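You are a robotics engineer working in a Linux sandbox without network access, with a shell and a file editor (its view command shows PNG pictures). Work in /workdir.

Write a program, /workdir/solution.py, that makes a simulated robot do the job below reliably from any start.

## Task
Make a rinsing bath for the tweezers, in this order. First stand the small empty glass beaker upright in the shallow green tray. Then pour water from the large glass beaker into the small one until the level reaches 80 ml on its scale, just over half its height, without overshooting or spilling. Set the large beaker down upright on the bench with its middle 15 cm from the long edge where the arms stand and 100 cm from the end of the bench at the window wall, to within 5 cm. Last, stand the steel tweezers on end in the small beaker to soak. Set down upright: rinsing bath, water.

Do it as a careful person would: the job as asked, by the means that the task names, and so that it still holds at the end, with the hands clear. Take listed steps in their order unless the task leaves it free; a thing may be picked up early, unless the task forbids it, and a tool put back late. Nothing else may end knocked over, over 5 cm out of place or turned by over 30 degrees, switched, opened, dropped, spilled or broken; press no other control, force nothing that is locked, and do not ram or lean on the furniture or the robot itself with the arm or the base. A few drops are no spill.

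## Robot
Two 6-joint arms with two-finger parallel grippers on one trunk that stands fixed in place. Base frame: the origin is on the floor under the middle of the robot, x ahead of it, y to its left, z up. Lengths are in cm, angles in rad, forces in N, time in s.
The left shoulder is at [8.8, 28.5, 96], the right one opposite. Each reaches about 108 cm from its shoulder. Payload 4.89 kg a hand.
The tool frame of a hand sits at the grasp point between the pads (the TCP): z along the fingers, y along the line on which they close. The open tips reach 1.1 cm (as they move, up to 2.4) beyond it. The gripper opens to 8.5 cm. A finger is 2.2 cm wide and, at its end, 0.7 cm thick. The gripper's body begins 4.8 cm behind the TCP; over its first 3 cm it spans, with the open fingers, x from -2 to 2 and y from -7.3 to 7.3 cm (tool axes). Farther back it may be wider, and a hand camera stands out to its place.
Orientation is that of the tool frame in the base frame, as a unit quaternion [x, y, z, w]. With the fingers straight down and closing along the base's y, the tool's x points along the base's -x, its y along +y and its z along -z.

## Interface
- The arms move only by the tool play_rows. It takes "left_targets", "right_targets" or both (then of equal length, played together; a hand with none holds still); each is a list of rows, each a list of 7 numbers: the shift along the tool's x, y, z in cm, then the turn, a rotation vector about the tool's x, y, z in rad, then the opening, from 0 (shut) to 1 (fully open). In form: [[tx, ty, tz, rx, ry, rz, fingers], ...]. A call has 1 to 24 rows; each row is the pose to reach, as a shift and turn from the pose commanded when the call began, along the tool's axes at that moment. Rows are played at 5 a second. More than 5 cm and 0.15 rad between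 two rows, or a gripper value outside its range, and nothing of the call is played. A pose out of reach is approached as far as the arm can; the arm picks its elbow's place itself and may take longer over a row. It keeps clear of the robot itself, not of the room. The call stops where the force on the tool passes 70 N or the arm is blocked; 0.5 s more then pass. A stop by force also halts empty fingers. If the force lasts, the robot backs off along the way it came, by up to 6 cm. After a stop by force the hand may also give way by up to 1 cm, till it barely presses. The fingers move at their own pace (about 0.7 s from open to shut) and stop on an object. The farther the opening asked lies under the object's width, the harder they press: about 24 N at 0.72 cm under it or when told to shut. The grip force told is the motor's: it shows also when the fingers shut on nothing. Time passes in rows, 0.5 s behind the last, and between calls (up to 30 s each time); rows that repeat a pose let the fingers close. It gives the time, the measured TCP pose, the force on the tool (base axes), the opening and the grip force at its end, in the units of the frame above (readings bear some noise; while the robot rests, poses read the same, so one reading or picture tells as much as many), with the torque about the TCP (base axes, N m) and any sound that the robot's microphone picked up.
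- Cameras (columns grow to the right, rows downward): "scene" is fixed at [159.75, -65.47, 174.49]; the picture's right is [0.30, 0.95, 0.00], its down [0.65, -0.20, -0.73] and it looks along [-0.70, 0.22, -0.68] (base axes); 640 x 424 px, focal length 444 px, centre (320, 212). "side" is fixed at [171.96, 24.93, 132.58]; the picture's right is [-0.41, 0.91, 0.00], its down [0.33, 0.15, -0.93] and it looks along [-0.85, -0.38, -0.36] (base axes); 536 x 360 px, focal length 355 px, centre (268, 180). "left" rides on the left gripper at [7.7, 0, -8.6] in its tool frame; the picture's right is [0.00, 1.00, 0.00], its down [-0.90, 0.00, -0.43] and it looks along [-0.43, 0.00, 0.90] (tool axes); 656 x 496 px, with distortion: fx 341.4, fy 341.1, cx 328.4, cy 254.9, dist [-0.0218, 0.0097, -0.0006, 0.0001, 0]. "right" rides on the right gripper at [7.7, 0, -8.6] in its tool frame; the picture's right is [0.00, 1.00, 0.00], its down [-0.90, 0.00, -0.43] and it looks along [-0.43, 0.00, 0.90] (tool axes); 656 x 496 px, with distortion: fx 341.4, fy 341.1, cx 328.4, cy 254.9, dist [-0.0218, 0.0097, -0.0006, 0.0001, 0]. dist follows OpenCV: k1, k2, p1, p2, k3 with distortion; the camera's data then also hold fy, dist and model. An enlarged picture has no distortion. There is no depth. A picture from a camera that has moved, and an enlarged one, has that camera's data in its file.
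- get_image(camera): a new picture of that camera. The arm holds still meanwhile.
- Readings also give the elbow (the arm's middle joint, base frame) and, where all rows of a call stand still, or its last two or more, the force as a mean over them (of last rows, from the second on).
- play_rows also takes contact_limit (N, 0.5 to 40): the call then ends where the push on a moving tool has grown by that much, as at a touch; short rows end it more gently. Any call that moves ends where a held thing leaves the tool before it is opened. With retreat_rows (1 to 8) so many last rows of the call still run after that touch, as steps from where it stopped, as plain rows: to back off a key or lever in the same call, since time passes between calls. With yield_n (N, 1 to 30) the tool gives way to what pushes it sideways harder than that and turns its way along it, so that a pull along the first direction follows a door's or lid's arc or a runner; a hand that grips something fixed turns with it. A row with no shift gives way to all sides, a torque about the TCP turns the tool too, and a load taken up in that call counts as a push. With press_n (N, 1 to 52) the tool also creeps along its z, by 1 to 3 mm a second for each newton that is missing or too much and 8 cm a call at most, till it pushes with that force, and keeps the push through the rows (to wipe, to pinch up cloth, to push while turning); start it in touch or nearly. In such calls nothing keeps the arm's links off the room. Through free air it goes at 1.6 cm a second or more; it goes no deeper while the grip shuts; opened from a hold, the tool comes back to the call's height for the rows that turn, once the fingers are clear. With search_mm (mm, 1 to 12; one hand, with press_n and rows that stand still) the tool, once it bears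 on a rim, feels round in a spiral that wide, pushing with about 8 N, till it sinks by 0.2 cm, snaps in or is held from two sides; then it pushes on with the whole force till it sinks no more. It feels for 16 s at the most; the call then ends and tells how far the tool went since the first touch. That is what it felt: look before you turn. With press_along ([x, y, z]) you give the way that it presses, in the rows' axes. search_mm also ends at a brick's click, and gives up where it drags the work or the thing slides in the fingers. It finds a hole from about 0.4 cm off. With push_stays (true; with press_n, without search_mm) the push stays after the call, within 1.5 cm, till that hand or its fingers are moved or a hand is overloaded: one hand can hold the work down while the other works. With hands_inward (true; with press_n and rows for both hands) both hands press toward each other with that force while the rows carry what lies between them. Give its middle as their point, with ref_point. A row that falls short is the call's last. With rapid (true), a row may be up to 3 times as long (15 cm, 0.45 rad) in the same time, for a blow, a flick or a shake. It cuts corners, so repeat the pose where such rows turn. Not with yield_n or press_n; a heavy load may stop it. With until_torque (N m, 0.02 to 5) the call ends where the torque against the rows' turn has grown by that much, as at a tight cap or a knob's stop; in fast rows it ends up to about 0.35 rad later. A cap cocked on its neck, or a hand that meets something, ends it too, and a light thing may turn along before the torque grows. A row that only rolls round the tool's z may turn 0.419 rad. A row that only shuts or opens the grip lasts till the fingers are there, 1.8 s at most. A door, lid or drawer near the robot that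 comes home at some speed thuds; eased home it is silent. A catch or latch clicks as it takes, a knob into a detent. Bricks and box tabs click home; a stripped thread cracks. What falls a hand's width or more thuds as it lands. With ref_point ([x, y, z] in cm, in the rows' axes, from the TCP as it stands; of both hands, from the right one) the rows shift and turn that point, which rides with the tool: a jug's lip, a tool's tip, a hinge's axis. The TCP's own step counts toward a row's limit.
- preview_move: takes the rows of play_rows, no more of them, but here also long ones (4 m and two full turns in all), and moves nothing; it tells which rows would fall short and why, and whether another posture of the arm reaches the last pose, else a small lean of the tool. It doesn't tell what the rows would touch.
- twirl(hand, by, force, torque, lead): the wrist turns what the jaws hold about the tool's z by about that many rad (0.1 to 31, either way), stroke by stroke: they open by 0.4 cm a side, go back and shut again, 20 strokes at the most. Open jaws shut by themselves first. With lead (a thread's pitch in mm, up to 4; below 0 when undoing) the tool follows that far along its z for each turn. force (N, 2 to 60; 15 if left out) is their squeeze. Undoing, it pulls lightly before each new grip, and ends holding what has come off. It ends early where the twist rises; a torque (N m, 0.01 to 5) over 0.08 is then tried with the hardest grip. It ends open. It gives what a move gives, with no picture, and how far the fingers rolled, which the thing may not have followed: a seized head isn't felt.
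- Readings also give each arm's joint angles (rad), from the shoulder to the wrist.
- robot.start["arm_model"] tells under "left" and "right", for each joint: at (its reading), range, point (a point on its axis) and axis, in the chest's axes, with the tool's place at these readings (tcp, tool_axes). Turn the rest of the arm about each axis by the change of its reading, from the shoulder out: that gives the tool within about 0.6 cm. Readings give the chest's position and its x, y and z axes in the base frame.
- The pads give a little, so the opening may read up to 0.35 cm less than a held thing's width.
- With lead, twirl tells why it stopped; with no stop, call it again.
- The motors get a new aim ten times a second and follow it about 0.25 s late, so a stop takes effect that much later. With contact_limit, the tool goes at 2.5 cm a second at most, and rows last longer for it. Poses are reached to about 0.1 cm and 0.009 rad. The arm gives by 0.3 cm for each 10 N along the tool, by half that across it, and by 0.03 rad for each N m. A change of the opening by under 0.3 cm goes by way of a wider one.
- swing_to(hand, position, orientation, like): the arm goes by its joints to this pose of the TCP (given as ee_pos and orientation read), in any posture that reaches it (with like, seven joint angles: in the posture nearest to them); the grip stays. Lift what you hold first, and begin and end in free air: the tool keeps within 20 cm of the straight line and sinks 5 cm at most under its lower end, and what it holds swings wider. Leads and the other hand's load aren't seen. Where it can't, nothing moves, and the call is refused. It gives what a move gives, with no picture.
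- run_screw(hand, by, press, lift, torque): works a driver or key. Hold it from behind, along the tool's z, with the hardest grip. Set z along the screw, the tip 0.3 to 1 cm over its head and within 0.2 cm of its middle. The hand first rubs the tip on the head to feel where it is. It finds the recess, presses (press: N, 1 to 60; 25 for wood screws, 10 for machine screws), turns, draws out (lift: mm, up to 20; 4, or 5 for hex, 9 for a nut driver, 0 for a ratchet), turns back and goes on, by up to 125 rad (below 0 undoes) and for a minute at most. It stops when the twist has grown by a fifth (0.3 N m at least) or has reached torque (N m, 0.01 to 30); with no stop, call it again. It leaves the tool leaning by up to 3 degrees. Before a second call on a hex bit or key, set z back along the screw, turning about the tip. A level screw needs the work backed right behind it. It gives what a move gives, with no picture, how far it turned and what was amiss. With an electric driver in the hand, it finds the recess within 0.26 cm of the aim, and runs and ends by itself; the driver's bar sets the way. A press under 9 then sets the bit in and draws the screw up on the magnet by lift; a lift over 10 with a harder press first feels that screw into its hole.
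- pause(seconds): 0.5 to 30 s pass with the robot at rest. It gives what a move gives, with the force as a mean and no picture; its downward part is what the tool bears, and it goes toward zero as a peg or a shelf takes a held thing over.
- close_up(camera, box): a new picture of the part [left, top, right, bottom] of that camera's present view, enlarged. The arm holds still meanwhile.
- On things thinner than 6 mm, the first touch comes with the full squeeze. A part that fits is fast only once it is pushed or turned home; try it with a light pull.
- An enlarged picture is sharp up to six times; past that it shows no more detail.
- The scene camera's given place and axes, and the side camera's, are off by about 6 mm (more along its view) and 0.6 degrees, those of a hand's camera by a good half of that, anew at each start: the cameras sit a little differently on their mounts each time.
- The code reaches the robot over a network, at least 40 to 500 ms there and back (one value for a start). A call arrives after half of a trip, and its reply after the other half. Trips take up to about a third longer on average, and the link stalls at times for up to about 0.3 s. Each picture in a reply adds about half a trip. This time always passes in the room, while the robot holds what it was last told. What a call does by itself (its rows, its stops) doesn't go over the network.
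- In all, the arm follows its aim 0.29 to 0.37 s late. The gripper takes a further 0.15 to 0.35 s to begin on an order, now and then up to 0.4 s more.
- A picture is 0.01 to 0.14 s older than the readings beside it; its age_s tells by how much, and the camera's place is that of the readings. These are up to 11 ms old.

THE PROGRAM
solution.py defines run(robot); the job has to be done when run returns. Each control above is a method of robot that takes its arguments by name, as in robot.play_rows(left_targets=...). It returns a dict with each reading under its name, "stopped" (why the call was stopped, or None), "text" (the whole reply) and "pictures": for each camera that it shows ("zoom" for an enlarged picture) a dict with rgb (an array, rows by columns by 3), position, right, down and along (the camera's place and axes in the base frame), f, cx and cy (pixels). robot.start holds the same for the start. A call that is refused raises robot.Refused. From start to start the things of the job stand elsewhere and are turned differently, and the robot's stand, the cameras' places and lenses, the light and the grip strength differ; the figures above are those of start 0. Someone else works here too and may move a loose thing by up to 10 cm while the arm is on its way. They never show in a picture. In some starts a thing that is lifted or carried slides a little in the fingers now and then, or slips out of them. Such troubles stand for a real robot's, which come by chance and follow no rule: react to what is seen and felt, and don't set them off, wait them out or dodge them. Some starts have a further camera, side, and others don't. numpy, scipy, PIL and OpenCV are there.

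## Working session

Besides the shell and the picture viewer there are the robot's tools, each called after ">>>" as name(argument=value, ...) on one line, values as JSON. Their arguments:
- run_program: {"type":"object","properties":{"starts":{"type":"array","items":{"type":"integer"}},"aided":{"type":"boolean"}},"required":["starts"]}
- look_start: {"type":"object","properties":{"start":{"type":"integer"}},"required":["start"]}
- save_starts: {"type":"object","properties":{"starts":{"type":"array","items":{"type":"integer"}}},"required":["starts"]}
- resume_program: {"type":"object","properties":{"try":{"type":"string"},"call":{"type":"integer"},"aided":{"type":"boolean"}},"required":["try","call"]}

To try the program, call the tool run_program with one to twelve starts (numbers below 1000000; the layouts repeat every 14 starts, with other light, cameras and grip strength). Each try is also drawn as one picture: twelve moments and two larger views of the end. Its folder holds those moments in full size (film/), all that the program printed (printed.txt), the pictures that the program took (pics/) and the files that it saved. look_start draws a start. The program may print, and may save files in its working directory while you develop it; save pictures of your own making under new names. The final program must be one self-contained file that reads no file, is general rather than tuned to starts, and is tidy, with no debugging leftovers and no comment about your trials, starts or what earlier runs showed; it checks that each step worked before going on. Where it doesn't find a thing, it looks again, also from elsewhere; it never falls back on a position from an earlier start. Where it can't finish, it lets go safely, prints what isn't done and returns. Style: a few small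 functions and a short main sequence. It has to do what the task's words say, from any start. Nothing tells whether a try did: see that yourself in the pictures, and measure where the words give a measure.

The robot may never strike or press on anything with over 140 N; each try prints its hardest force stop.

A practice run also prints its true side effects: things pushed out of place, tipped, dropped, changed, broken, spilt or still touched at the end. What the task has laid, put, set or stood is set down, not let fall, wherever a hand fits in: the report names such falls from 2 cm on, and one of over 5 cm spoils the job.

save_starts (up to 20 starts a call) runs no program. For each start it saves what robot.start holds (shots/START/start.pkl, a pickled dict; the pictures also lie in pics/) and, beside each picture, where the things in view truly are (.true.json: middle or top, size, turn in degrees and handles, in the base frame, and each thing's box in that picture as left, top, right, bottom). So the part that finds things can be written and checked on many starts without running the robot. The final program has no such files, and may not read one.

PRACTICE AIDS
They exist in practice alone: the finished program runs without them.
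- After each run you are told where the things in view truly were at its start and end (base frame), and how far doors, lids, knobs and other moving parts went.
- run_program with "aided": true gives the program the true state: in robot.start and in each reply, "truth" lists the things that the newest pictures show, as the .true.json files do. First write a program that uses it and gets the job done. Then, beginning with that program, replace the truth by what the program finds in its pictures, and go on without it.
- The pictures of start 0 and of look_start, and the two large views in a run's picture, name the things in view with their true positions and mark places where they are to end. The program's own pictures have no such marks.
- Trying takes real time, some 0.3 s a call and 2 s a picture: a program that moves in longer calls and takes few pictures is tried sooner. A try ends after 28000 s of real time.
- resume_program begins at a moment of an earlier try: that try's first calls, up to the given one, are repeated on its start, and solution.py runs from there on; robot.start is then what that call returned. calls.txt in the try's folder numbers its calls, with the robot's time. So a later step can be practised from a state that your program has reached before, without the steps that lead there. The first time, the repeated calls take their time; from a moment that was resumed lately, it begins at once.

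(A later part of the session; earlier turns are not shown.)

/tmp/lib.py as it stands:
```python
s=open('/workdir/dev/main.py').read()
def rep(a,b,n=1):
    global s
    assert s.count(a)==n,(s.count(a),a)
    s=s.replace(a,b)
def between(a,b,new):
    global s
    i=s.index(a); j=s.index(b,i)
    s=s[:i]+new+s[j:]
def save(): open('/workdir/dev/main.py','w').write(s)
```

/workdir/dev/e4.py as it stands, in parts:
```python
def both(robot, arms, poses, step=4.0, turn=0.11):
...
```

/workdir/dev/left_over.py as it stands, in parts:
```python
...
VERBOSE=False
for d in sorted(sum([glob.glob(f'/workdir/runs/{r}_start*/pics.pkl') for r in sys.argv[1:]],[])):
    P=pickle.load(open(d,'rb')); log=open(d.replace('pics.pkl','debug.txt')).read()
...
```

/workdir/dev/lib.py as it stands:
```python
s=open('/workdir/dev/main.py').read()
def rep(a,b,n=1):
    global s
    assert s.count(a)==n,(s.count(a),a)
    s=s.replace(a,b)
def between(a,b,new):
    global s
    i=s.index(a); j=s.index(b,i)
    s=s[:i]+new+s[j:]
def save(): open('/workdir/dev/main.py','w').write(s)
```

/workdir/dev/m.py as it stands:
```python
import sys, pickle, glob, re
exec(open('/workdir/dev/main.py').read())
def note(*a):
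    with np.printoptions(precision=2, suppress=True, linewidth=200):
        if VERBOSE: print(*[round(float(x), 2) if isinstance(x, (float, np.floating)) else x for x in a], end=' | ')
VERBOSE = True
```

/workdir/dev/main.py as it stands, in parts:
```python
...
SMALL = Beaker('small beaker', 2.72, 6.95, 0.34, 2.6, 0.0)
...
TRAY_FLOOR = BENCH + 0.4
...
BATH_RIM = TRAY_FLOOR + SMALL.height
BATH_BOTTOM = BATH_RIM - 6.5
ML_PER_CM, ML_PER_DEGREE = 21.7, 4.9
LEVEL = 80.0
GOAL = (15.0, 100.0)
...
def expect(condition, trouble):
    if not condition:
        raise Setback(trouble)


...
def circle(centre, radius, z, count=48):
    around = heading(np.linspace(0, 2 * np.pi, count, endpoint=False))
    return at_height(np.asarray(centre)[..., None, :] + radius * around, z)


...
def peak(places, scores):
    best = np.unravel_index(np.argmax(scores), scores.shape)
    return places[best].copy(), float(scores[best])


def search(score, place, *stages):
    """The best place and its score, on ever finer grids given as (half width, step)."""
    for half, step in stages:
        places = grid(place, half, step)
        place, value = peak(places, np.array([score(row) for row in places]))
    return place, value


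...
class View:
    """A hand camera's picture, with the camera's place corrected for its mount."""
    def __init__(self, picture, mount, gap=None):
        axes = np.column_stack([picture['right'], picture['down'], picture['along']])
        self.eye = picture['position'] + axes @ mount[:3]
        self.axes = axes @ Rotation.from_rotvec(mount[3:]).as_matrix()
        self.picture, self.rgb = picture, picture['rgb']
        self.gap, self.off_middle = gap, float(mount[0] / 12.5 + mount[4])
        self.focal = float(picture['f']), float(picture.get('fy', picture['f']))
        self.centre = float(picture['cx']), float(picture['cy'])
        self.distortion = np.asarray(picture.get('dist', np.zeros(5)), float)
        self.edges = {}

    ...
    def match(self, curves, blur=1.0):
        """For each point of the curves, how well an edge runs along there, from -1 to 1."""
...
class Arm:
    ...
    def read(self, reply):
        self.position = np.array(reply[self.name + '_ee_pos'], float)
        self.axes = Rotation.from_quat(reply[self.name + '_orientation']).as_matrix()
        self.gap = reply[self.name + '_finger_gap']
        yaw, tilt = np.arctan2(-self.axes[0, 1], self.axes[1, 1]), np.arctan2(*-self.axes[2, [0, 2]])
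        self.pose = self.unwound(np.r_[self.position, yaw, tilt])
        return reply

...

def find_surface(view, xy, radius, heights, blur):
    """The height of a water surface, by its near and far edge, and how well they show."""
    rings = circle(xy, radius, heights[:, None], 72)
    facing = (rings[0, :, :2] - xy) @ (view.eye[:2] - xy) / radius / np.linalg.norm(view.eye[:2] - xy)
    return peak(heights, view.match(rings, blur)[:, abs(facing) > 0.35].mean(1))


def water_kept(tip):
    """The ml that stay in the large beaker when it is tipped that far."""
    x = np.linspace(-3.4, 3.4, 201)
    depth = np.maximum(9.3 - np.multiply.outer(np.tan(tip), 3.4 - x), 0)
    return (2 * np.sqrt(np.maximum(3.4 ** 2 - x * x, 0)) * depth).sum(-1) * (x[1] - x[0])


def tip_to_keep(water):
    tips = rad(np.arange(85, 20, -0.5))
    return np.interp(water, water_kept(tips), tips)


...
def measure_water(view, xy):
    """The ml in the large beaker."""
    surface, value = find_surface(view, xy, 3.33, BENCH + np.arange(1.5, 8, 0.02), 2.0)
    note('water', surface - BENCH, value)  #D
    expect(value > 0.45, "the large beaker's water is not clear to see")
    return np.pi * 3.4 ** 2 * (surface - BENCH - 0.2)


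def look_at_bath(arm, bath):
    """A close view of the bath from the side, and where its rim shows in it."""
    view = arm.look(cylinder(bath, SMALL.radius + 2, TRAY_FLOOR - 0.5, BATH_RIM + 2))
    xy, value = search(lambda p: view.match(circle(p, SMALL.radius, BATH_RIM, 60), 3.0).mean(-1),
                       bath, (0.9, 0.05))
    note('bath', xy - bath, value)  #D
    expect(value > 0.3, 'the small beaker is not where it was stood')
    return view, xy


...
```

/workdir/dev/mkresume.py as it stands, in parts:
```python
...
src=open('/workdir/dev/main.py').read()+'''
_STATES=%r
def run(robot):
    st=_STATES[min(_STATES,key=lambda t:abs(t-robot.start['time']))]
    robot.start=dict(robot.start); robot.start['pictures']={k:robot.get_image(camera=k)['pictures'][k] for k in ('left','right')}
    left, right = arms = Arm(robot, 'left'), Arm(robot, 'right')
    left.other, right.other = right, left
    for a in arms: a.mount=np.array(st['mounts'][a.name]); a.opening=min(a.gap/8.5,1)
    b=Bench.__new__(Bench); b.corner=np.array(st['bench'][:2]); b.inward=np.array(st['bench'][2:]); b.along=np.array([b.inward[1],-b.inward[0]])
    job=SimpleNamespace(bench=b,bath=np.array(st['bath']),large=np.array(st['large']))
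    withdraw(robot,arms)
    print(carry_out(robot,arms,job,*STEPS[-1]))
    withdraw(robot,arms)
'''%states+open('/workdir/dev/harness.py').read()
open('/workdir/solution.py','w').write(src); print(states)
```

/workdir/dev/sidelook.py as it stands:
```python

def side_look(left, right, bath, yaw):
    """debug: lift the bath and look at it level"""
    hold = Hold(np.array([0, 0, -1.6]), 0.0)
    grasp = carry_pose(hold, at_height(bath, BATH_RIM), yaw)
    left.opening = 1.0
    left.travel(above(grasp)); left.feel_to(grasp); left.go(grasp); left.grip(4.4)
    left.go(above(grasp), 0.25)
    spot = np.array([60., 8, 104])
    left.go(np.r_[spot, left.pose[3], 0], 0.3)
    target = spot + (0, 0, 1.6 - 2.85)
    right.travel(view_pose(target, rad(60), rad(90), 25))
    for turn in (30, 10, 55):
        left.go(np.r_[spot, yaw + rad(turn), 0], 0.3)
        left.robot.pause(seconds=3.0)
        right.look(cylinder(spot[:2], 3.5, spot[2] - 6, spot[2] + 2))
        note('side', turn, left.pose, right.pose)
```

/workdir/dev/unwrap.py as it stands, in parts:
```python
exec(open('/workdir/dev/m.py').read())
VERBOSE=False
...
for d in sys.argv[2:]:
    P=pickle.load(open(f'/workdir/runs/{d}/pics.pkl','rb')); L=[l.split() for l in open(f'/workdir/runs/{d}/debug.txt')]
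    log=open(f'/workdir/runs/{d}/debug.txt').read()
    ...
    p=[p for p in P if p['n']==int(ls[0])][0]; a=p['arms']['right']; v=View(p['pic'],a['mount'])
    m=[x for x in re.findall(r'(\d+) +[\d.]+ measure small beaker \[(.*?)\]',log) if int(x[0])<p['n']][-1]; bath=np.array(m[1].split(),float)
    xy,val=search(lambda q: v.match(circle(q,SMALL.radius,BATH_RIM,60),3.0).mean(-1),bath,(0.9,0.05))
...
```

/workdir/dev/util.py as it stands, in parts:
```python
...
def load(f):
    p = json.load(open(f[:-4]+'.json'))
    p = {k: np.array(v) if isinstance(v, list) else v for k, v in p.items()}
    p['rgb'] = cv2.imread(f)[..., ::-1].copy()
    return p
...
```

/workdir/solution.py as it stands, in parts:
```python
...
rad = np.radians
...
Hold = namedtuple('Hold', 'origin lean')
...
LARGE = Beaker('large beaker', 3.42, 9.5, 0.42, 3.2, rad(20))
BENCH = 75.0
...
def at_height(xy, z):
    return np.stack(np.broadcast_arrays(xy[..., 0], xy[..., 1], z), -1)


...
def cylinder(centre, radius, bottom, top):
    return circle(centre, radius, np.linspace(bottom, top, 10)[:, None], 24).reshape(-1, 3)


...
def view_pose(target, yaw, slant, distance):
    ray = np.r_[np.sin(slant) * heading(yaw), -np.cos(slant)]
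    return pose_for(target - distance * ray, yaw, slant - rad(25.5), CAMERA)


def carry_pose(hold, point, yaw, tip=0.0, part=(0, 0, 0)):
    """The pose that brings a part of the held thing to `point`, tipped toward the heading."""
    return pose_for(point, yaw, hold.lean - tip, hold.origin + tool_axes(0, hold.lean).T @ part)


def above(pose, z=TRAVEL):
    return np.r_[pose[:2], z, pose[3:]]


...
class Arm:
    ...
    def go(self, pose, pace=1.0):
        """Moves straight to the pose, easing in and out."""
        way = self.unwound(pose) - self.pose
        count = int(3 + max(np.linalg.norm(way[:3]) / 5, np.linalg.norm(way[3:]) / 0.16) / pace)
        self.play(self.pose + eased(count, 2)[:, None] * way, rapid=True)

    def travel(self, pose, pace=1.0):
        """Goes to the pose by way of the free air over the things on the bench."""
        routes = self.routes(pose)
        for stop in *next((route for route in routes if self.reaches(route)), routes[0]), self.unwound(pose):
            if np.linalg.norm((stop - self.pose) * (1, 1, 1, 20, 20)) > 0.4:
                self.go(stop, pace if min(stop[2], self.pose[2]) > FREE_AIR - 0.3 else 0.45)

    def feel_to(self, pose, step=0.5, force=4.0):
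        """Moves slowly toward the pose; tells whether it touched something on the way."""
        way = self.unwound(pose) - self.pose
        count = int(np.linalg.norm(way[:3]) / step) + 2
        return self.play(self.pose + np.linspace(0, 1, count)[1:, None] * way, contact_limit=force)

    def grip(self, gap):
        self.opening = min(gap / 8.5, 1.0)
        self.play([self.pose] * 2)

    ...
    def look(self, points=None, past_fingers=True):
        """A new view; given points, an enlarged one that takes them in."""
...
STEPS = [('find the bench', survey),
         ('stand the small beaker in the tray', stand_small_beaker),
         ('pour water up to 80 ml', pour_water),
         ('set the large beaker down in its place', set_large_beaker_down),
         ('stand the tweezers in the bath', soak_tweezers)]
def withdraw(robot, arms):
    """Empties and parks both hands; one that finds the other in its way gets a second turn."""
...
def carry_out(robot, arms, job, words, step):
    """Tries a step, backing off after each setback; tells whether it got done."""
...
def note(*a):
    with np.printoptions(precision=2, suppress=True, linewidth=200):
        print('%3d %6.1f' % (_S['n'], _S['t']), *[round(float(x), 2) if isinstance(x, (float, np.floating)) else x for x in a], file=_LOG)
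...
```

View /workdir/v/a.png

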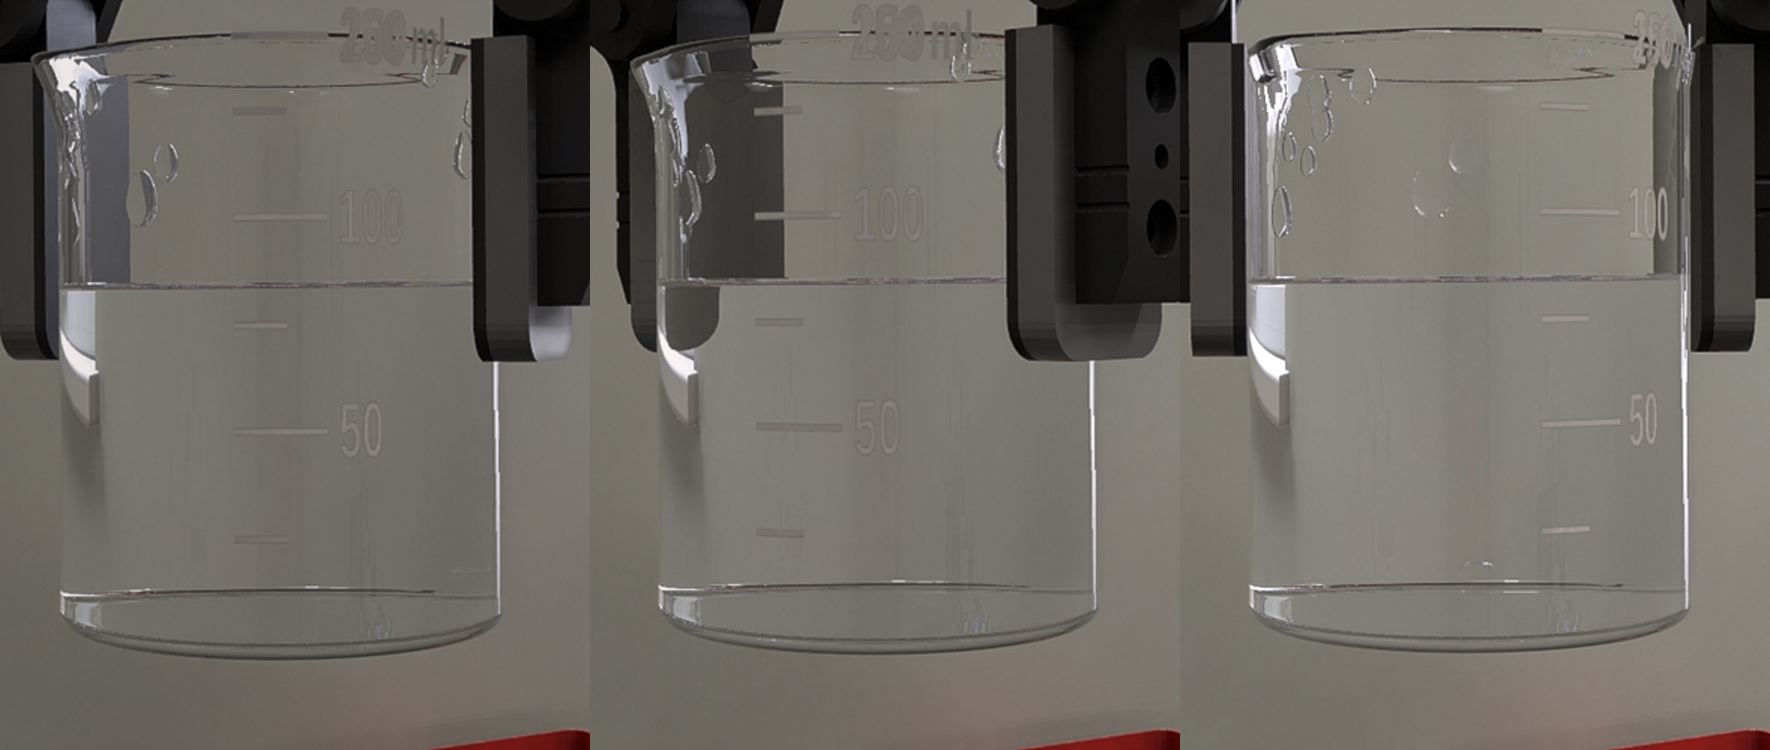

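```bash
cd /workdir
cat > dev/lv.py <<'EOF'
exec(open('/workdir/dev/m.py').read())
VERBOSE=False
rows=[]
for d in sorted(sum([glob.glob(f'/workdir/runs/{r}_start*/pics.pkl') for r in sys.argv[1:]],[])):
    P=pickle.load(open(d,'rb')); log=open(d.replace('pics.pkl','debug.txt')).read()
    out=[]
    for n,lv in re.findall(r'(\d+) +[\d.]+ level ([\d.]+)',log):
        p=[p for p in P if p['n']==int(n)][0]; a=p['arms']['right']; v=View(p['pic'],a['mount'],a['gap'])
        m=[x for x in re.findall(r'(\d+) +[\d.]+ measure small beaker \[(.*?)\]',log) if int(x[0])<p['n']][-1]; bath=np.array(m[1].split(),float)
        xy,val=search(lambda q: v.match(circle(q,SMALL.radius,BATH_RIM,60),3.0).mean(-1),bath,(0.9,0.05))
        ml=np.arange(40,110,0.25); rings=circle(xy,2.575,(TRAY_FLOOR+0.13+ml/20.8)[:,None],72)
        f=(rings[0,:,:2]-xy)@(v.eye[:2]-xy)/2.575/np.linalg.norm(v.eye[:2]-xy)
        M=v.match(rings,2.0)
        near=peak(ml,M[:,f>0.35].mean(1)); far=peak(ml,M[:,f<-0.35].mean(1)); both=peak(ml,v.match(rings,3.0)[:,abs(f)>0.35].mean(1))
        out.append('%s: n%.1f(%.2f) f%.1f(%.2f) b%.1f'%(lv,*near,*far,both[0])); rows.append((float(lv),*near,*far,*both))
    print(d.split('/')[3][-3:],' | '.join(out[:2]+out[-2:]))
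r=np.array(rows)
for sel in (r[:,0]<74,r[:,0]>=74):
    q=r[sel]; print(len(q),'near-old',np.median(q[:,1]-q[:,0]),np.std(q[:,1]-q[:,0]),'far-old',np.median(q[:,3]-q[:,0]),np.std(q[:,3]-q[:,0]),'both-old',np.median(q[:,5]-q[:,0]), 'min scores',q[:,2].min(),q[:,4].min())
EOF
python3 dev/lv.py 015 016
```

```text
100 73.0: n77.0(0.88) f74.5(0.73) b76.5 | 73.0: n76.8(0.89) f74.5(0.74) b76.2 | 78.5: n85.0(0.83) f80.2(0.80) b82.0 | 79.0: n85.5(0.83) f80.5(0.80) b82.5
101 55.0: n58.8(0.82) f56.2(0.86) b59.0 | 54.5: n58.8(0.85) f56.2(0.87) b58.8 | 78.5: n83.8(0.92) f80.8(0.93) b82.0 | 78.5: n83.5(0.93) f81.0(0.93) b82.0
102 57.5: n62.8(0.93) f59.2(0.91) b61.8 | 57.5: n62.5(0.93) f59.2(0.91) b61.8 | 79.5: n84.5(0.94) f80.2(0.95) b82.8 | 79.5: n84.8(0.94) f80.2(0.95) b82.8
103 56.5: n62.0(0.92) f58.0(0.83) b60.5 | 55.5: n61.2(0.93) f57.8(0.83) b60.0 | 80.0: n85.2(0.94) f80.0(0.77) b83.0 | 80.0: n85.2(0.93) f80.8(0.74) b83.0
104 63.5: n67.0(0.88) f69.8(0.70) b67.5 | 63.5: n67.0(0.88) f70.0(0.70) b67.5 | 78.0: n83.5(0.91) f79.5(0.49) b81.5 | 78.0: n83.5(0.92) f79.5(0.51) b81.2
105 53.5: n61.0(0.93) f56.0(0.91) b58.0 | 53.5: n61.2(0.93) f56.0(0.91) b58.0 | 78.0: n82.2(0.91) f78.8(0.82) b81.2 | 77.5: n82.2(0.91) f78.8(0.82) b81.2
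106 60.5: n67.2(0.96) f62.5(0.75) b64.5 | 60.5: n67.2(0.96) f62.5(0.76) b64.5 | 79.0: n85.2(0.97) f80.0(0.93) b82.5 | 79.0: n85.2(0.97) f80.0(0.93) b82.5
107 69.5: n75.0(0.97) f70.2(0.96) b73.0 | 69.5: n75.0(0.97) f70.2(0.96) b73.0 | 81.0: n85.5(0.91) f80.8(0.88) b84.0 | 80.5: n85.5(0.90) f81.0(0.89) b84.0
108 71.0: n76.5(0.95) f73.0(0.95) b74.8 | 71.0: n76.5(0.95) f73.0(0.95) b74.5 | 79.5: n84.0(0.95) f81.2(0.95) b83.0 | 79.5: n84.0(0.96) f81.2(0.96) b83.0
109 68.5: n73.2(0.93) f69.5(0.90) b72.2 | 68.0: n72.8(0.94) f69.0(0.90) b71.5 | 78.0: n83.2(0.97) f80.0(0.94) b81.2 | 77.5: n82.8(0.97) f79.5(0.93) b81.2
110 60.5: n66.5(0.95) f62.2(0.96) b64.5 | 61.0: n67.8(0.96) f63.0(0.96) b65.2 | 79.5: n84.8(0.95) f80.2(0.89) b83.0 | 79.5: n84.5(0.95) f80.5(0.89) b82.5
111 65.5: n69.8(0.91) f70.5(0.67) b69.5 | 65.5: n69.5(0.91) f70.5(0.67) b69.5 | 79.5: n84.0(0.93) f81.0(0.73) b83.0 | 79.5: n84.0(0.92) f81.0(0.73) b83.0
112 67.0: n72.5(0.93) f69.0(0.93) b71.0 | 67.0: n72.5(0.93) f69.2(0.93) b71.0 | 77.5: n83.0(0.97) f79.2(0.97) b80.8 | 77.5: n83.0(0.97) f79.2(0.97) b80.8
113 59.0: n65.0(0.91) f61.2(0.95) b63.2 | 59.0: n64.2(0.91) f61.5(0.95) b63.5 | 80.5: n85.5(0.89) f81.5(0.94) b83.8 | 80.0: n84.8(0.90) f81.0(0.94) b83.2
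114 71.5: n76.5(0.92) f74.0(0.61) b75.2 | 71.5: n76.5(0.91) f74.0(0.60) b75.2 | 78.5: n84.5(0.82) f79.5(0.56) b81.8 | 78.5: n84.5(0.82) f79.8(0.55) b81.8
117 59.5: n65.0(0.96) f63.0(0.95) b63.5 | 59.5: n65.0(0.96) f63.0(0.95) b63.8 | 78.5: n84.0(0.95) f79.8(0.86) b81.8 | 77.5: n83.5(0.95) f79.2(0.86) b81.0
119 62.5: n69.0(0.95) f64.0(0.97) b66.5 | 62.5: n69.0(0.94) f64.0(0.97) b66.5 | 78.5: n82.5(0.92) f79.2(0.94) b82.0 | 78.5: n82.8(0.92) f79.2(0.94) b82.0
125 66.0: n70.2(0.90) f71.0(0.57) b70.0 | 66.0: n70.2(0.90) f71.2(0.56) b70.0 | 78.0: n82.2(0.93) f79.0(0.62) b81.2 | 77.5: n82.2(0.93) f79.0(0.64) b81.0
38 near-old 5.375 1.0496668776410067 far-old 2.0 1.4688153828200683 both-old 4.0 min scores 0.8158068656921387 0.5575127601623535
74 near-old 4.875 0.6177168782778052 far-old 1.25 0.5300502339852754 both-old 3.25 min scores 0.8179469108581543 0.46642157435417175
```

```bash
cd /workdir; cat > dev/sidelook.py <<'EOF'

def side_look(left, right, xy, yaw, kind=SMALL, floor=TRAY_FLOOR, yaws=(40, 20, 65), surface=2.85):
    """debug: lift a beaker and look at it level"""
    hold = Hold(np.array([0, 0, -1.6]), 0.0)
    grasp = carry_pose(hold, at_height(xy, floor + kind.height), yaw)
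    left.opening = 1.0
    left.travel(above(grasp)); left.feel_to(grasp); left.go(grasp); left.grip(2 * kind.radius - 1)
    left.go(above(grasp, 98), 0.25)
    spot = np.array([60., 8, 106])
    left.go(np.r_[spot, left.pose[3], 0], 0.3)
    target = spot + (0, 0, 1.6 - surface)
    right.travel(view_pose(target, rad(60), rad(90), 27))
    for turn in yaws:
        left.go(np.r_[spot, rad(turn), 0], 0.3)
        left.robot.pause(seconds=3.0)
        right.look(cylinder(spot[:2], 4.5, spot[2] + 1 - kind.height, spot[2] + 2))
        note('side', turn, left.pose, right.pose)
EOF
python3 dev/mkresume.py 016_start125:153 >/dev/null; python3 - <<'EOF'
s=open('/workdir/solution.py').read()
s=s.replace("    print(carry_out(robot,arms,job,*STEPS[-1]))\n    withdraw(robot,arms)\n","""    if robot.start['time']>100: side_look(left,right,np.array([48.05,-30.15]),rad(-55),LARGE,BENCH,(35,5),7.1)
    else: side_look(left,right,np.array([43.05,9.1]),rad(-65),LARGE,BENCH,(-40,40),4.8)
""").replace("_STATES=",open('/workdir/dev/sidelook.py').read()+"\n_STATES=",1)
open('/workdir/solution.py','w').write(s)
EOF
grep -n "side_look" solution.py; sed -n 76,84p runs/016_start125/calls.txt
```

```text
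1011:def side_look(left, right, xy, yaw, kind=SMALL, floor=TRAY_FLOOR, yaws=(40, 20, 65), surface=2.85):
1038:    if robot.start['time']>100: side_look(left,right,np.array([48.05,-30.15]),rad(-55),LARGE,BENCH,(35,5),7.1)
1039:    else: side_look(left,right,np.array([43.05,9.1]),rad(-65),LARGE,BENCH,(-40,40),4.8)
76 90.9 s close_up
77 91.1 s preview_move
78 91.2 s preview_move
79 93.7 s play_rows
80 93.9 s get_image
81 94.1 s preview_move
82 94.2 s preview_move
83 97.5 s play_rows
84 97.6 s get_image
```

>>> resume_program(try="016_start125", call=153)

```text
start 125: the program ran to its end; ended at 267 s after 24 calls; force stops 0; side effects: water beaker is still touched; picture: runs/018_start125/film.png
truly, at the start (base frame, cm): small rinsing beaker middle [43.1, 19.9, 78.5], turned -11.0 degrees; good cell tray top [42.7, -12.7, 75.2], turned -73.0 degrees; water beaker middle [43.0, 8.9, 79.7], turned 82.0 degrees; bench back strip top [46.0, -65.0, 75.0], turned 90.0 degrees; steel tweezers middle [43.8, -38.7, 75.4], turned 162.0 degrees; blue sponge bowl middle [60.2, 27.0, 78.4], turned 90.0 degrees; sliding cell contact middle [71.2, 15.3, 78.5], slid to 0.0 (shut 0.0, open 1.5); lithium cell middle [73.0, 25.8, 76.3], turned 180.0 degrees; lithium cell middle [73.0, 28.4, 76.3], turned 180.0 degrees; lithium cell middle [73.0, 23.2, 76.3], turned 180.0 degrees; lithium cell middle [73.0, 31.0, 76.3], turned -180.0 degrees; lithium cell middle [73.0, 33.6, 76.3], turned -180.0 degrees; untested cell tray middle [73.0, 31.0, 76.1], turned 90.0 degrees; lithium cell middle [73.0, 36.2, 76.3], turned 180.0 degrees; load test key middle [75.2, 14.0, 77.8], slid to -0.0 (shut 0.0, open 0.3); lithium cell middle [73.0, 38.8, 76.3], turned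 -180.0 degrees
truly, at the end (base frame, cm): small rinsing beaker middle [42.6, -12.9, 78.9], turned -44.0 degrees; good cell tray top [42.7, -12.7, 75.2], turned -73.0 degrees; water beaker middle [59.9, 8.2, 102.8], turned -46.0 degrees; bench back strip top [46.0, -65.0, 75.0], turned 90.0 degrees; steel tweezers middle [43.8, -38.7, 75.4], turned 162.0 degrees; good cell tray middle [42.7, -12.7, 76.3], turned -73.0 degrees; sliding cell contact middle [71.2, 15.3, 78.5], slid to 0.0 (shut 0.0, open 1.5); load test key middle [75.2, 14.0, 77.8], slid to -0.0 (shut 0.0, open 0.3); cell tester middle [73.2, 10.7, 77.1], turned 90.0 degrees; blue sponge bowl middle [60.2, 27.0, 78.4], turned 90.0 degrees; power strip switch middle [75.5, -10.0, 78.5], turned to 12.0 degrees (shut -12.0, open 12.0); lithium cell middle [73.0, 23.2, 76.3], turned 180.0 degrees; lithium cell middle [73.0, 25.8, 76.3], turned 180.0 degrees; lithium cell middle [73.0, 28.4, 76.3], turned 180.0 degrees; pen middle [84.0, 12.0, 75.5], turned 102.0 degrees; lithium cell middle [73.0, 31.0, 76.3], turned -180.0 degrees
truly, parts that move: sliding cell contact slides from 0 (shut) to 15 (open) mm: 0 at the start, 0 to 0 on the way, 0 at the end; load test key slides from 0 (shut) to 3 (open) mm: -0 at the start, -0 to -0 on the way, -0 at the end; glue gun trigger turns from 0 (shut) to 20 (open) degrees: -0 at the start, -0 to -0 on the way, -0 at the end; tweezers leg turns from 0 (shut) to 5 (open) degrees: -0 at the start, -0 to -0 on the way, -0 at the end; power strip switch turns from -12 (shut) to 12 (open) degrees: 12 at the start, 12 to 12 on the way, 12 at the end
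```

>>> resume_program(try="016_start125", call=80)

```text
start 125: the program ran to its end; ended at 143 s after 24 calls; force stops 0; side effects: water beaker is still touched; picture: runs/019_start125/film.png
truly, at the start (base frame, cm): small rinsing beaker middle [43.1, 19.9, 78.5], turned -11.0 degrees; good cell tray top [42.7, -12.7, 75.2], turned -73.0 degrees; water beaker middle [43.0, 8.9, 79.7], turned 82.0 degrees; bench back strip top [46.0, -65.0, 75.0], turned 90.0 degrees; steel tweezers middle [43.8, -38.7, 75.4], turned 162.0 degrees; blue sponge bowl middle [60.2, 27.0, 78.4], turned 90.0 degrees; sliding cell contact middle [71.2, 15.3, 78.5], slid to 0.0 (shut 0.0, open 1.5); lithium cell middle [73.0, 25.8, 76.3], turned 180.0 degrees; lithium cell middle [73.0, 28.4, 76.3], turned 180.0 degrees; lithium cell middle [73.0, 23.2, 76.3], turned 180.0 degrees; lithium cell middle [73.0, 31.0, 76.3], turned -180.0 degrees; lithium cell middle [73.0, 33.6, 76.3], turned -180.0 degrees; untested cell tray middle [73.0, 31.0, 76.1], turned 90.0 degrees; lithium cell middle [73.0, 36.2, 76.3], turned 180.0 degrees; load test key middle [75.2, 14.0, 77.8], slid to -0.0 (shut 0.0, open 0.3); lithium cell middle [73.0, 38.8, 76.3], turned -180.0 degrees
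truly, at the end (base frame, cm): small rinsing beaker middle [42.6, -12.9, 78.9], turned -44.0 degrees; good cell tray top [42.7, -12.7, 75.2], turned -73.0 degrees; water beaker middle [60.3, 8.0, 102.9], turned -173.0 degrees; bench back strip top [46.0, -65.0, 75.0], turned 90.0 degrees; steel tweezers middle [43.8, -38.7, 75.4], turned 162.0 degrees; sliding cell contact middle [71.2, 15.3, 78.5], slid to 0.0 (shut 0.0, open 1.5); good cell tray middle [42.7, -12.7, 76.3], turned -73.0 degrees; load test key middle [75.2, 14.0, 77.8], slid to -0.0 (shut 0.0, open 0.3); cell tester middle [73.2, 10.7, 77.1], turned 90.0 degrees; blue sponge bowl middle [60.2, 27.0, 78.4], turned 90.0 degrees; lithium cell middle [73.0, 23.2, 76.3], turned 180.0 degrees; power strip switch middle [75.5, -10.0, 78.5], turned to 12.0 degrees (shut -12.0, open 12.0); lithium cell middle [73.0, 25.8, 76.3], turned 180.0 degrees; lithium cell middle [73.0, 28.4, 76.3], turned 180.0 degrees; pen middle [84.0, 12.0, 75.5], turned 102.0 degrees; lithium cell middle [73.0, 31.0, 76.3], turned -180.0 degrees
truly, parts that move: sliding cell contact slides from 0 (shut) to 15 (open) mm: 0 at the start, 0 to 0 on the way, 0 at the end; load test key slides from 0 (shut) to 3 (open) mm: -0 at the start, -0 to -0 on the way, -0 at the end; tweezers leg turns from 0 (shut) to 5 (open) degrees: -0 at the start, -0 to -0 on the way, -0 at the end; power strip switch turns from -12 (shut) to 12 (open) degrees: 12 at the start, 12 to 12 on the way, 12 at the end; glue gun trigger turns from 0 (shut) to 20 (open) degrees: -0 at the start, -0 to -0 on the way, -0 at the end
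```

```bash
cd /workdir; cat > /tmp/z.py <<'EOF'
exec(open('/workdir/dev/m.py').read())
ims=[]
for r in ('019','018'):
    P=pickle.load(open(f'/workdir/runs/{r}_start125/pics.pkl','rb'))
    ims+=[p['pic']['rgb'][::-1,::-1,::-1] for p in P if p['zoom']]
ims=[cv2.resize(im[:,int(im.shape[1]*.22):int(im.shape[1]*.78)],(480,650),interpolation=cv2.INTER_CUBIC) for im in ims]
cv2.imwrite('/workdir/v/a.png',np.hstack(ims))
EOF
python3 /tmp/z.py
```

```text
(no output)
```

View /workdir/v/a.png

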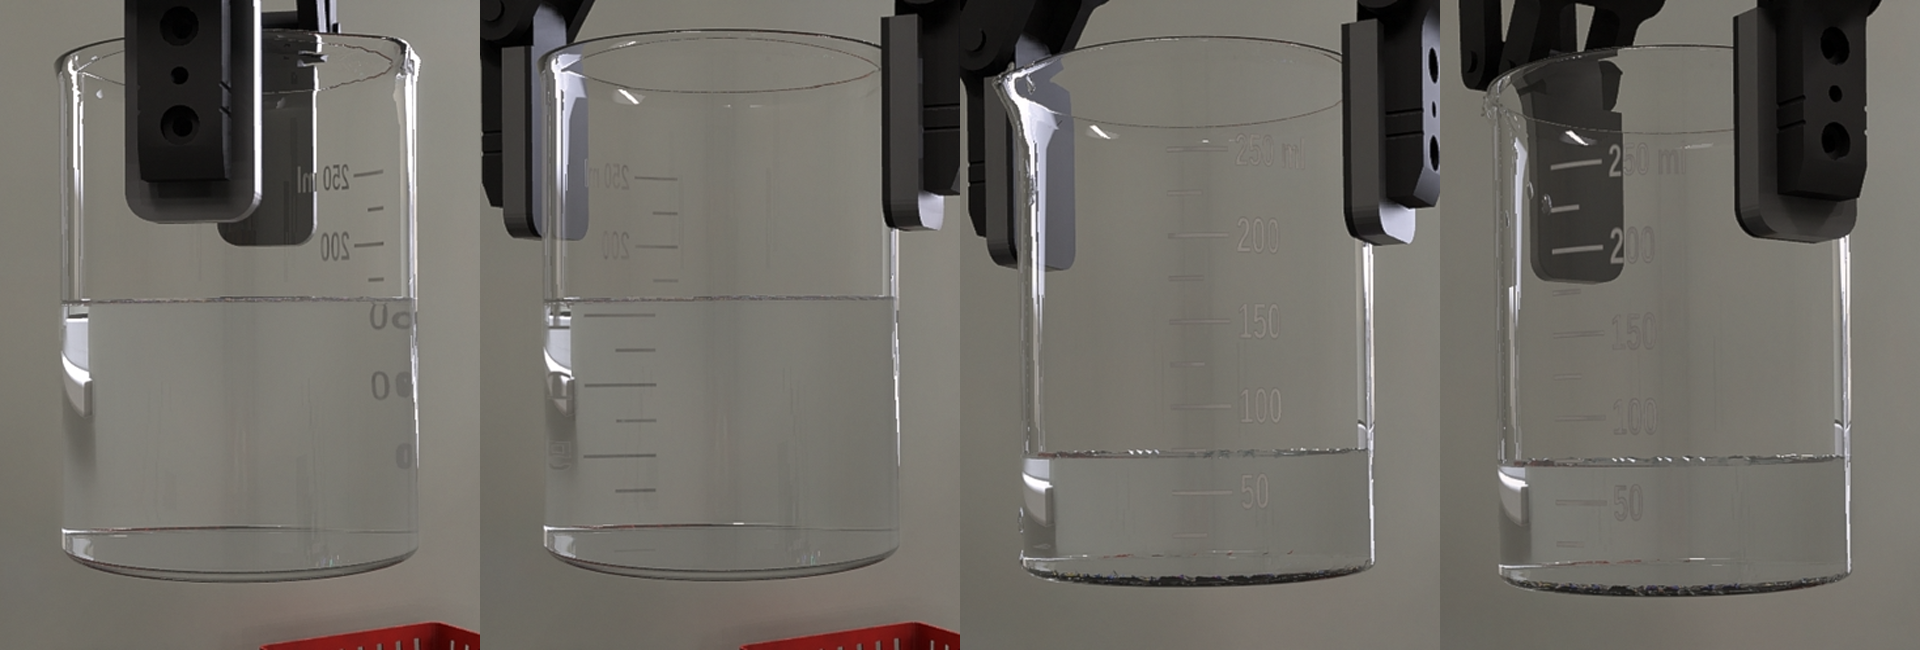

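```bash
cd /workdir
grep -h " dip " runs/01[56]_start*/debug.txt | awk '{printf "%s ",$4}'; echo
cat > dev/lv2.py <<'EOF'
exec(open('/workdir/dev/m.py').read())
VERBOSE=False
W=[]; marg=[]
for d in sorted(sum([glob.glob(f'/workdir/runs/{r}_start*/pics.pkl') for r in sys.argv[1:]],[])):
    P=pickle.load(open(d,'rb')); log=open(d.replace('pics.pkl','debug.txt')).read()
    out=[]
    for n,lv in re.findall(r'(\d+) +[\d.]+ level ([\d.]+)',log):
        p=[p for p in P if p['n']==int(n)][0]; a=p['arms']['right']; v=View(p['pic'],a['mount'],a['gap'])
        m=[x for x in re.findall(r'(\d+) +[\d.]+ measure small beaker \[(.*?)\]',log) if int(x[0])<p['n']][-1]; bath=np.array(m[1].split(),float)
        xy,val=search(lambda q: v.match(circle(q,SMALL.radius,BATH_RIM,60),3.0).mean(-1),bath,(0.9,0.05))
        ml=np.arange(15,120,0.5); rings=circle(xy,2.72,(TRAY_FLOOR+0.13+ml/20.8)[:,None],72)
        f=(rings[0,:,:2]-xy)@(v.eye[:2]-xy)/2.72/np.linalg.norm(v.eye[:2]-xy)
        s=v.match(rings,2.0)[:,f>0.35].mean(1); near=peak(ml,s); sec=peak(ml,s*(abs(ml-near[0])>7))
        out.append('%s: n%.1f(%.2f) 2nd %.0f(%.2f)'%(lv,*near,*sec)); marg.append((near[0]-float(lv),near[1],sec[1]))
    # water in the large beaker
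    n=int(re.findall(r'(\d+) +[\d.]+ water ',log)[0]); p=[p for p in P if p['n']<n and p['camera']=='left'][-1]; a=p['arms']['left']; v=View(p['pic'],a['mount'])
    xy=a['position'][:2]; hs=np.arange(1.5,8,0.02); row=[]
    xy2,_=search(lambda q: v.match(circle(q,LARGE.radius,BENCH+LARGE.height,60),2.0).mean(-1),xy,(0.6,0.03))
    for c in (xy,xy2):
      for R in (3.27,3.42):
        rings=circle(c,R,(BENCH+hs)[:,None],72); f=(rings[0,:,:2]-c)@(v.eye[:2]-c)/R/np.linalg.norm(v.eye[:2]-c); M=v.match(rings,2.0)
        row+=[peak(hs,M[:,sel].mean(1)) for sel in (f>0.35,f<-0.35,abs(f)>0.35)]
    W.append(row)
    print(d.split('/')[3][-3:],' | '.join(out[:1]+out[-1:]), np.round([r[0] for r in row],2))
W=np.array(W); np.set_printoptions(precision=2,suppress=True,linewidth=200)
print(np.median(W[...,0],0),W[...,0].std(0),W[...,1].min(0),sep='\n'); marg=np.array(marg); print(marg.mean(0),marg.min(0),marg.max(0))
EOF
python3 dev/lv2.py 015 016
```

```text
True True True True True True True True True True True True -0.08 0.08 -0.11 0.12 -0.12 0.15 
100 73.0: n79.0(0.87) 2nd 36(0.64) | 79.0: n87.5(0.76) 2nd 35(0.66) [4.72 4.68 4.68 4.92 4.58 4.72 4.92 4.76 4.82 5.1  4.66 4.68]
101 55.0: n61.5(0.76) 2nd 50(0.34) | 78.5: n85.5(0.90) 2nd 51(0.39) [4.66 4.58 4.64 4.8  4.52 4.7  1.5  4.88 5.1  1.58 4.8  4.84]
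102 57.5: n64.5(0.91) 2nd 30(0.74) | 79.5: n86.5(0.92) 2nd 30(0.74) [5.26 5.04 5.16 5.42 4.94 4.92 4.58 4.8  4.68 4.74 4.72 4.72]
103 56.5: n63.5(0.91) 2nd 37(0.60) | 80.0: n87.0(0.90) 2nd 36(0.59) [5.24 5.18 5.2  5.42 5.08 5.22 4.56 4.9  4.7  4.76 4.8  4.78]
104 63.5: n69.5(0.83) 2nd 50(0.46) | 78.0: n86.0(0.89) 2nd 49(0.47) [4.86 4.9  4.88 5.02 4.78 4.92 4.92 4.92 4.92 5.08 4.78 4.94]
105 53.5: n63.5(0.88) 2nd 42(0.59) | 77.5: n84.0(0.87) 2nd 42(0.61) [4.84 2.08 4.92 5.02 1.96 4.9  4.92 2.14 4.94 5.14 2.02 4.92]
106 60.5: n69.0(0.94) 2nd 36(0.55) | 79.0: n86.5(0.95) 2nd 36(0.58) [4.76 4.94 4.9  4.96 4.84 4.88 4.68 4.74 4.7  4.84 4.6  4.76]
107 69.5: n78.0(0.94) 2nd 32(0.66) | 80.5: n88.5(0.87) 2nd 32(0.68) [4.84 4.66 4.74 5.   4.58 4.82 4.96 4.7  4.82 5.12 4.64 4.88]
108 71.0: n78.0(0.91) 2nd 47(0.49) | 79.5: n85.5(0.94) 2nd 42(0.53) [4.74 4.82 4.8  4.96 4.7  4.84 4.86 4.8  4.82 5.06 4.72 4.84]
109 68.5: n75.5(0.92) 2nd 52(0.48) | 77.5: n85.5(0.96) 2nd 50(0.49) [4.86 4.9  4.88 5.06 4.82 4.86 4.56 4.76 4.68 4.7  4.68 4.7 ]
110 60.5: n68.5(0.92) 2nd 50(0.51) | 79.5: n86.0(0.94) 2nd 50(0.53) [4.98 5.04 5.02 5.16 4.94 5.02 4.76 4.92 4.84 4.9  4.82 4.86]
111 65.5: n72.5(0.86) 2nd 39(0.57) | 79.5: n86.5(0.88) 2nd 39(0.61) [4.88 4.98 4.9  5.02 4.86 4.94 4.86 4.98 4.9  5.02 4.9  4.96]
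112 67.0: n75.0(0.88) 2nd 41(0.62) | 77.5: n86.5(0.94) 2nd 40(0.63) [4.84 4.84 4.84 5.04 4.74 4.82 4.8  4.76 4.78 4.9  4.66 4.7 ]
113 59.0: n66.0(0.87) 2nd 74(0.39) | 80.0: n87.5(0.82) 2nd 47(0.38) [4.9  4.76 4.84 5.06 4.66 4.8  4.92 4.84 4.9  5.1  4.72 4.92]
114 71.5: n78.5(0.87) 2nd 36(0.65) | 78.5: n87.0(0.72) 2nd 36(0.69) [4.7  4.64 4.68 4.9  4.56 4.68 4.88 4.74 4.8  5.1  4.62 4.78]
117 59.5: n67.0(0.96) 2nd 31(0.63) | 77.5: n85.5(0.93) 2nd 31(0.68) [5.04 5.   5.02 5.18 4.9  5.04 5.02 4.98 5.   5.16 4.88 5.02]
119 62.5: n71.0(0.89) 2nd 38(0.59) | 78.5: n84.5(0.87) 2nd 38(0.61) [4.84 2.12 4.94 5.   2.   4.9  4.82 2.12 4.88 5.   2.   4.88]
125 66.0: n73.0(0.86) 2nd 39(0.57) | 77.5: n84.5(0.89) 2nd 39(0.61) [4.78 4.94 4.84 4.98 4.84 4.9  4.78 4.94 4.84 4.98 4.84 4.9 ]
[4.84 4.87 4.88 5.02 4.76 4.89 4.84 4.8  4.83 5.01 4.72 4.85]
[0.16 0.88 0.15 0.16 0.89 0.13 0.77 0.86 0.11 0.79 0.86 0.1 ]
[0.47 0.69 0.61 0.56 0.67 0.54 0.44 0.63 0.57 0.47 0.6  0.57]
[7.25 0.89 0.57] [5.5  0.72 0.33] [10.    0.96  0.76]
```

```bash
cd /workdir; cat > /tmp/ed.py <<'EOF'
exec(open('/workdir/dev/lib.py').read())
rep("""BATH_BOTTOM = BATH_RIM - 6.5
ML_PER_CM, ML_PER_DEGREE = 21.7, 4.9
""","""BATH_BOTTOM = TRAY_FLOOR + 0.13
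ML_PER_CM, ML_PER_DEGREE, LARGE_BORE = 20.8, 5.3, 3.27
""")
rep('''def find_surface(view, xy, radius, heights, blur):
    """The height of a water surface, by its near and far edge, and how well they show."""
    rings = circle(xy, radius, heights[:, None], 72)
    facing = (rings[0, :, :2] - xy) @ (view.eye[:2] - xy) / radius / np.linalg.norm(view.eye[:2] - xy)
    return peak(heights, view.match(rings, blur)[:, abs(facing) > 0.35].mean(1))
''','''def find_rim(view, kind, xy, floor):
    rim = floor + kind.height
    return search(lambda p: view.match(circle(p, kind.radius, rim, 60), 3.0).mean(-1), xy, (0.9, 0.05))


def surface_edges(view, xy, radius, heights):
    """How well the near and the far edge of a water surface show at each of these heights."""
    rings = circle(xy, radius, heights[:, None], 72)
    facing = (rings[0, :, :2] - xy) @ (view.eye[:2] - xy) / radius / np.linalg.norm(view.eye[:2] - xy)
    match = view.match(rings, 2.0)
    return match[:, facing > 0.35].mean(1), match[:, facing < -0.35].mean(1)


def find_level(view, xy):
    """The ml in the bath, by the surface's near edge; the far one, seen through glass, backs it up."""
    levels = np.arange(5, 120, 0.5)
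    near, far = surface_edges(view, xy, SMALL.radius, BATH_BOTTOM + levels / ML_PER_CM)
    return peak(levels, (near + ndimage.maximum_filter1d(far, 21, origin=10)) / 2)
''')
rep('''    x = np.linspace(-3.4, 3.4, 201)
    depth = np.maximum(9.3 - np.multiply.outer(np.tan(tip), 3.4 - x), 0)
    return (2 * np.sqrt(np.maximum(3.4 ** 2 - x * x, 0)) * depth).sum(-1) * (x[1] - x[0])
''','''    x = np.linspace(-LARGE_BORE, LARGE_BORE, 201)
    depth = np.maximum(LARGE.height - 0.15 - np.multiply.outer(np.tan(tip), LARGE_BORE - x), 0)
    return (2 * np.sqrt(np.maximum(LARGE_BORE ** 2 - x * x, 0)) * depth).sum(-1) * (x[1] - x[0])
''')
rep('''    surface, value = find_surface(view, xy, 3.33, BENCH + np.arange(1.5, 8, 0.02), 2.0)
    note('water', surface - BENCH, value)  #D
    expect(value > 0.45, "the large beaker's water is not clear to see")
    return np.pi * 3.4 ** 2 * (surface - BENCH - 0.2)
''','''    heights, xy = np.arange(1.5, 8, 0.02), find_rim(view, LARGE, xy, BENCH)[0]
    height, value = peak(heights, np.mean(surface_edges(view, xy, LARGE_BORE, BENCH + heights), 0))
    note('water', height, value)  #D
    expect(value > 0.45, "the large beaker's water is not clear to see")
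    return np.pi * LARGE_BORE ** 2 * (height - 0.1)
''')
rep('''    xy, value = search(lambda p: view.match(circle(p, SMALL.radius, BATH_RIM, 60), 3.0).mean(-1),
                       bath, (0.9, 0.05))
''','''    xy, value = find_rim(view, SMALL, bath, TRAY_FLOOR)
''')
save()
EOF
python3 /tmp/ed.py
cat > dev/lv3.py <<'EOF'
exec(open('/workdir/dev/m.py').read())
VERBOSE=False
W=[]; marg=[]
last=[]
def note(*a): last[:]=a
for d in sorted(sum([glob.glob(f'/workdir/runs/{r}_start*/pics.pkl') for r in sys.argv[1:]],[])):
    P=pickle.load(open(d,'rb')); log=open(d.replace('pics.pkl','debug.txt')).read()
    out=[]
    try:
      for n,lv in re.findall(r'(\d+) +[\d.]+ level ([\d.]+)',log):
        p=[p for p in P if p['n']==int(n)][0]; a=p['arms']['right']; v=View(p['pic'],a['mount'],a['gap'])
        m=[x for x in re.findall(r'(\d+) +[\d.]+ measure small beaker \[(.*?)\]',log) if int(x[0])<p['n']][-1]; bath=np.array(m[1].split(),float)
        xy,val=find_rim(v,SMALL,bath,TRAY_FLOOR); best=find_level(v,xy)
        levels=np.arange(5,120,.5); near,far=surface_edges(v,xy,SMALL.radius,BATH_BOTTOM+levels/ML_PER_CM)
        sec=peak(levels,(near+ndimage.maximum_filter1d(far,21,origin=10))/2*(abs(levels-best[0])>9))
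        out.append('%s: %.1f(%.2f) 2nd %.0f(%.2f)'%(lv,*best,*sec)); marg.append((best[0]-float(lv),best[1],sec[1],best[1]-sec[1]))
      n=int(re.findall(r'(\d+) +[\d.]+ water ',log)[0]); p=[p for p in P if p['n']<n and p['camera']=='left'][-1]; a=p['arms']['left']; v=View(p['pic'],a['mount'])
      w=measure_water(v,a['position'][:2]); W.append((w,last[2]))
      print(d.split('/')[3],' | '.join(out[:1]+out[-1:]), round(w),round(last[2],2))
    except IndexError: pass
np.set_printoptions(precision=2,suppress=True,linewidth=200)
W=np.array(W); print(W.mean(0),W.std(0),W.min(0),W.max(0)); marg=np.array(marg); print(marg.mean(0),marg.std(0),marg.min(0),marg.max(0))
print(water_kept(rad([66.6,69.3])),np.degrees(tip_to_keep(160)))
EOF
python3 dev/lv3.py 012 015 016
```

```text
012_start20 66.5: 72.0(0.81) 2nd 5(0.44) | 79.5: 86.5(0.83) 2nd 47(0.28) 157 0.73
012_start27 65.0: 72.0(0.71) 2nd 6(0.50) | 79.5: 86.5(0.65) 2nd 36(0.43) 162 0.65
012_start28 66.0: 72.0(0.85) 2nd 5(0.63) | 80.0: 86.5(0.89) 2nd 5(0.47) 158 0.6
012_start29 55.5: 62.0(0.83) 2nd 72(0.41) | 82.0: 87.5(0.84) 2nd 45(0.33) 164 0.67
012_start30 70.5: 77.0(0.79) 2nd 38(0.43) | 78.5: 84.0(0.72) 2nd 38(0.41) 159 0.8
012_start32 63.0: 70.5(0.90) 2nd 61(0.45) | 79.0: 86.5(0.91) 2nd 76(0.44) 165 0.62
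012_start33 55.0: 62.0(0.89) 2nd 52(0.46) | 80.0: 87.0(0.91) 2nd 32(0.49) 263 0.53
012_start34 66.0: 73.0(0.83) 2nd 82(0.32) | 77.5: 85.5(0.84) 2nd 76(0.31) 164 0.75
012_start37 71.5: 78.0(0.91) 2nd 30(0.42) | 79.5: 86.0(0.91) 2nd 32(0.48) 157 0.8
012_start39 71.5: 78.0(0.85) 2nd 5(0.59) | 78.5: 87.0(0.88) 2nd 78(0.44) 159 0.82
012_start40 62.5: 69.5(0.92) 2nd 60(0.41) | 82.5: 88.5(0.85) 2nd 98(0.34) 161 0.73
012_start41 70.5: 77.5(0.77) 2nd 6(0.48) | 80.0: 87.5(0.71) 2nd 36(0.47) 159 0.66
015_start100 73.0: 79.0(0.78) 2nd 6(0.42) | 79.0: 87.5(0.76) 2nd 35(0.48) 158 0.75
015_start101 55.0: 61.5(0.79) 2nd 52(0.52) | 78.5: 85.5(0.92) 2nd 76(0.42) 171 0.62
015_start102 57.5: 64.5(0.91) 2nd 55(0.48) | 79.5: 86.5(0.93) 2nd 30(0.54) 150 0.63
015_start103 56.5: 63.5(0.87) 2nd 54(0.50) | 80.0: 87.0(0.83) 2nd 78(0.38) 153 0.62
015_start104 63.5: 69.5(0.75) 2nd 5(0.32) | 78.0: 86.0(0.71) 2nd 49(0.31) 161 0.7
015_start105 53.5: 63.5(0.87) 2nd 52(0.56) | 77.5: 84.0(0.83) 2nd 6(0.43) 161 0.72
015_start106 60.5: 69.0(0.87) 2nd 5(0.45) | 79.0: 86.5(0.93) 2nd 36(0.45) 160 0.7
015_start107 69.5: 78.0(0.94) 2nd 68(0.52) | 80.5: 88.5(0.87) 2nd 32(0.51) 157 0.78
015_start108 71.0: 78.0(0.92) 2nd 5(0.56) | 79.5: 85.5(0.92) 2nd 5(0.42) 160 0.81
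015_start109 68.5: 75.5(0.89) 2nd 5(0.51) | 77.5: 85.5(0.94) 2nd 76(0.45) 153 0.76
015_start110 60.5: 68.5(0.92) 2nd 58(0.45) | 79.5: 86.0(0.91) 2nd 76(0.45) 160 0.67
015_start111 65.5: 72.5(0.76) 2nd 5(0.46) | 79.5: 86.5(0.78) 2nd 38(0.38) 163 0.72
016_start112 67.0: 75.0(0.89) 2nd 5(0.48) | 77.5: 86.5(0.95) 2nd 77(0.46) 157 0.6
016_start113 59.0: 66.0(0.90) 2nd 56(0.53) | 80.0: 87.5(0.87) 2nd 5(0.48) 161 0.73
016_start114 71.5: 78.5(0.73) 2nd 14(0.38) | 78.5: 87.0(0.63) 2nd 36(0.47) 157 0.82
016_start117 59.5: 67.0(0.95) 2nd 58(0.38) | 77.5: 85.5(0.89) 2nd 31(0.51) 164 0.79
016_start119 62.5: 71.0(0.92) 2nd 62(0.53) | 78.5: 84.5(0.90) 2nd 38(0.43) 163 0.72
016_start125 66.0: 73.0(0.70) 2nd 5(0.44) | 77.5: 84.5(0.75) 2nd 5(0.36) 159 0.7
[163.19   0.71] [18.92  0.07] [149.82   0.53] [262.7    0.82]
[7.05 0.84 0.44 0.4 ] [0.85 0.08 0.07 0.09] [5.   0.63 0.27 0.15] [10.    0.95  0.63  0.57]
[88.46 73.92] 54.50532029301
```

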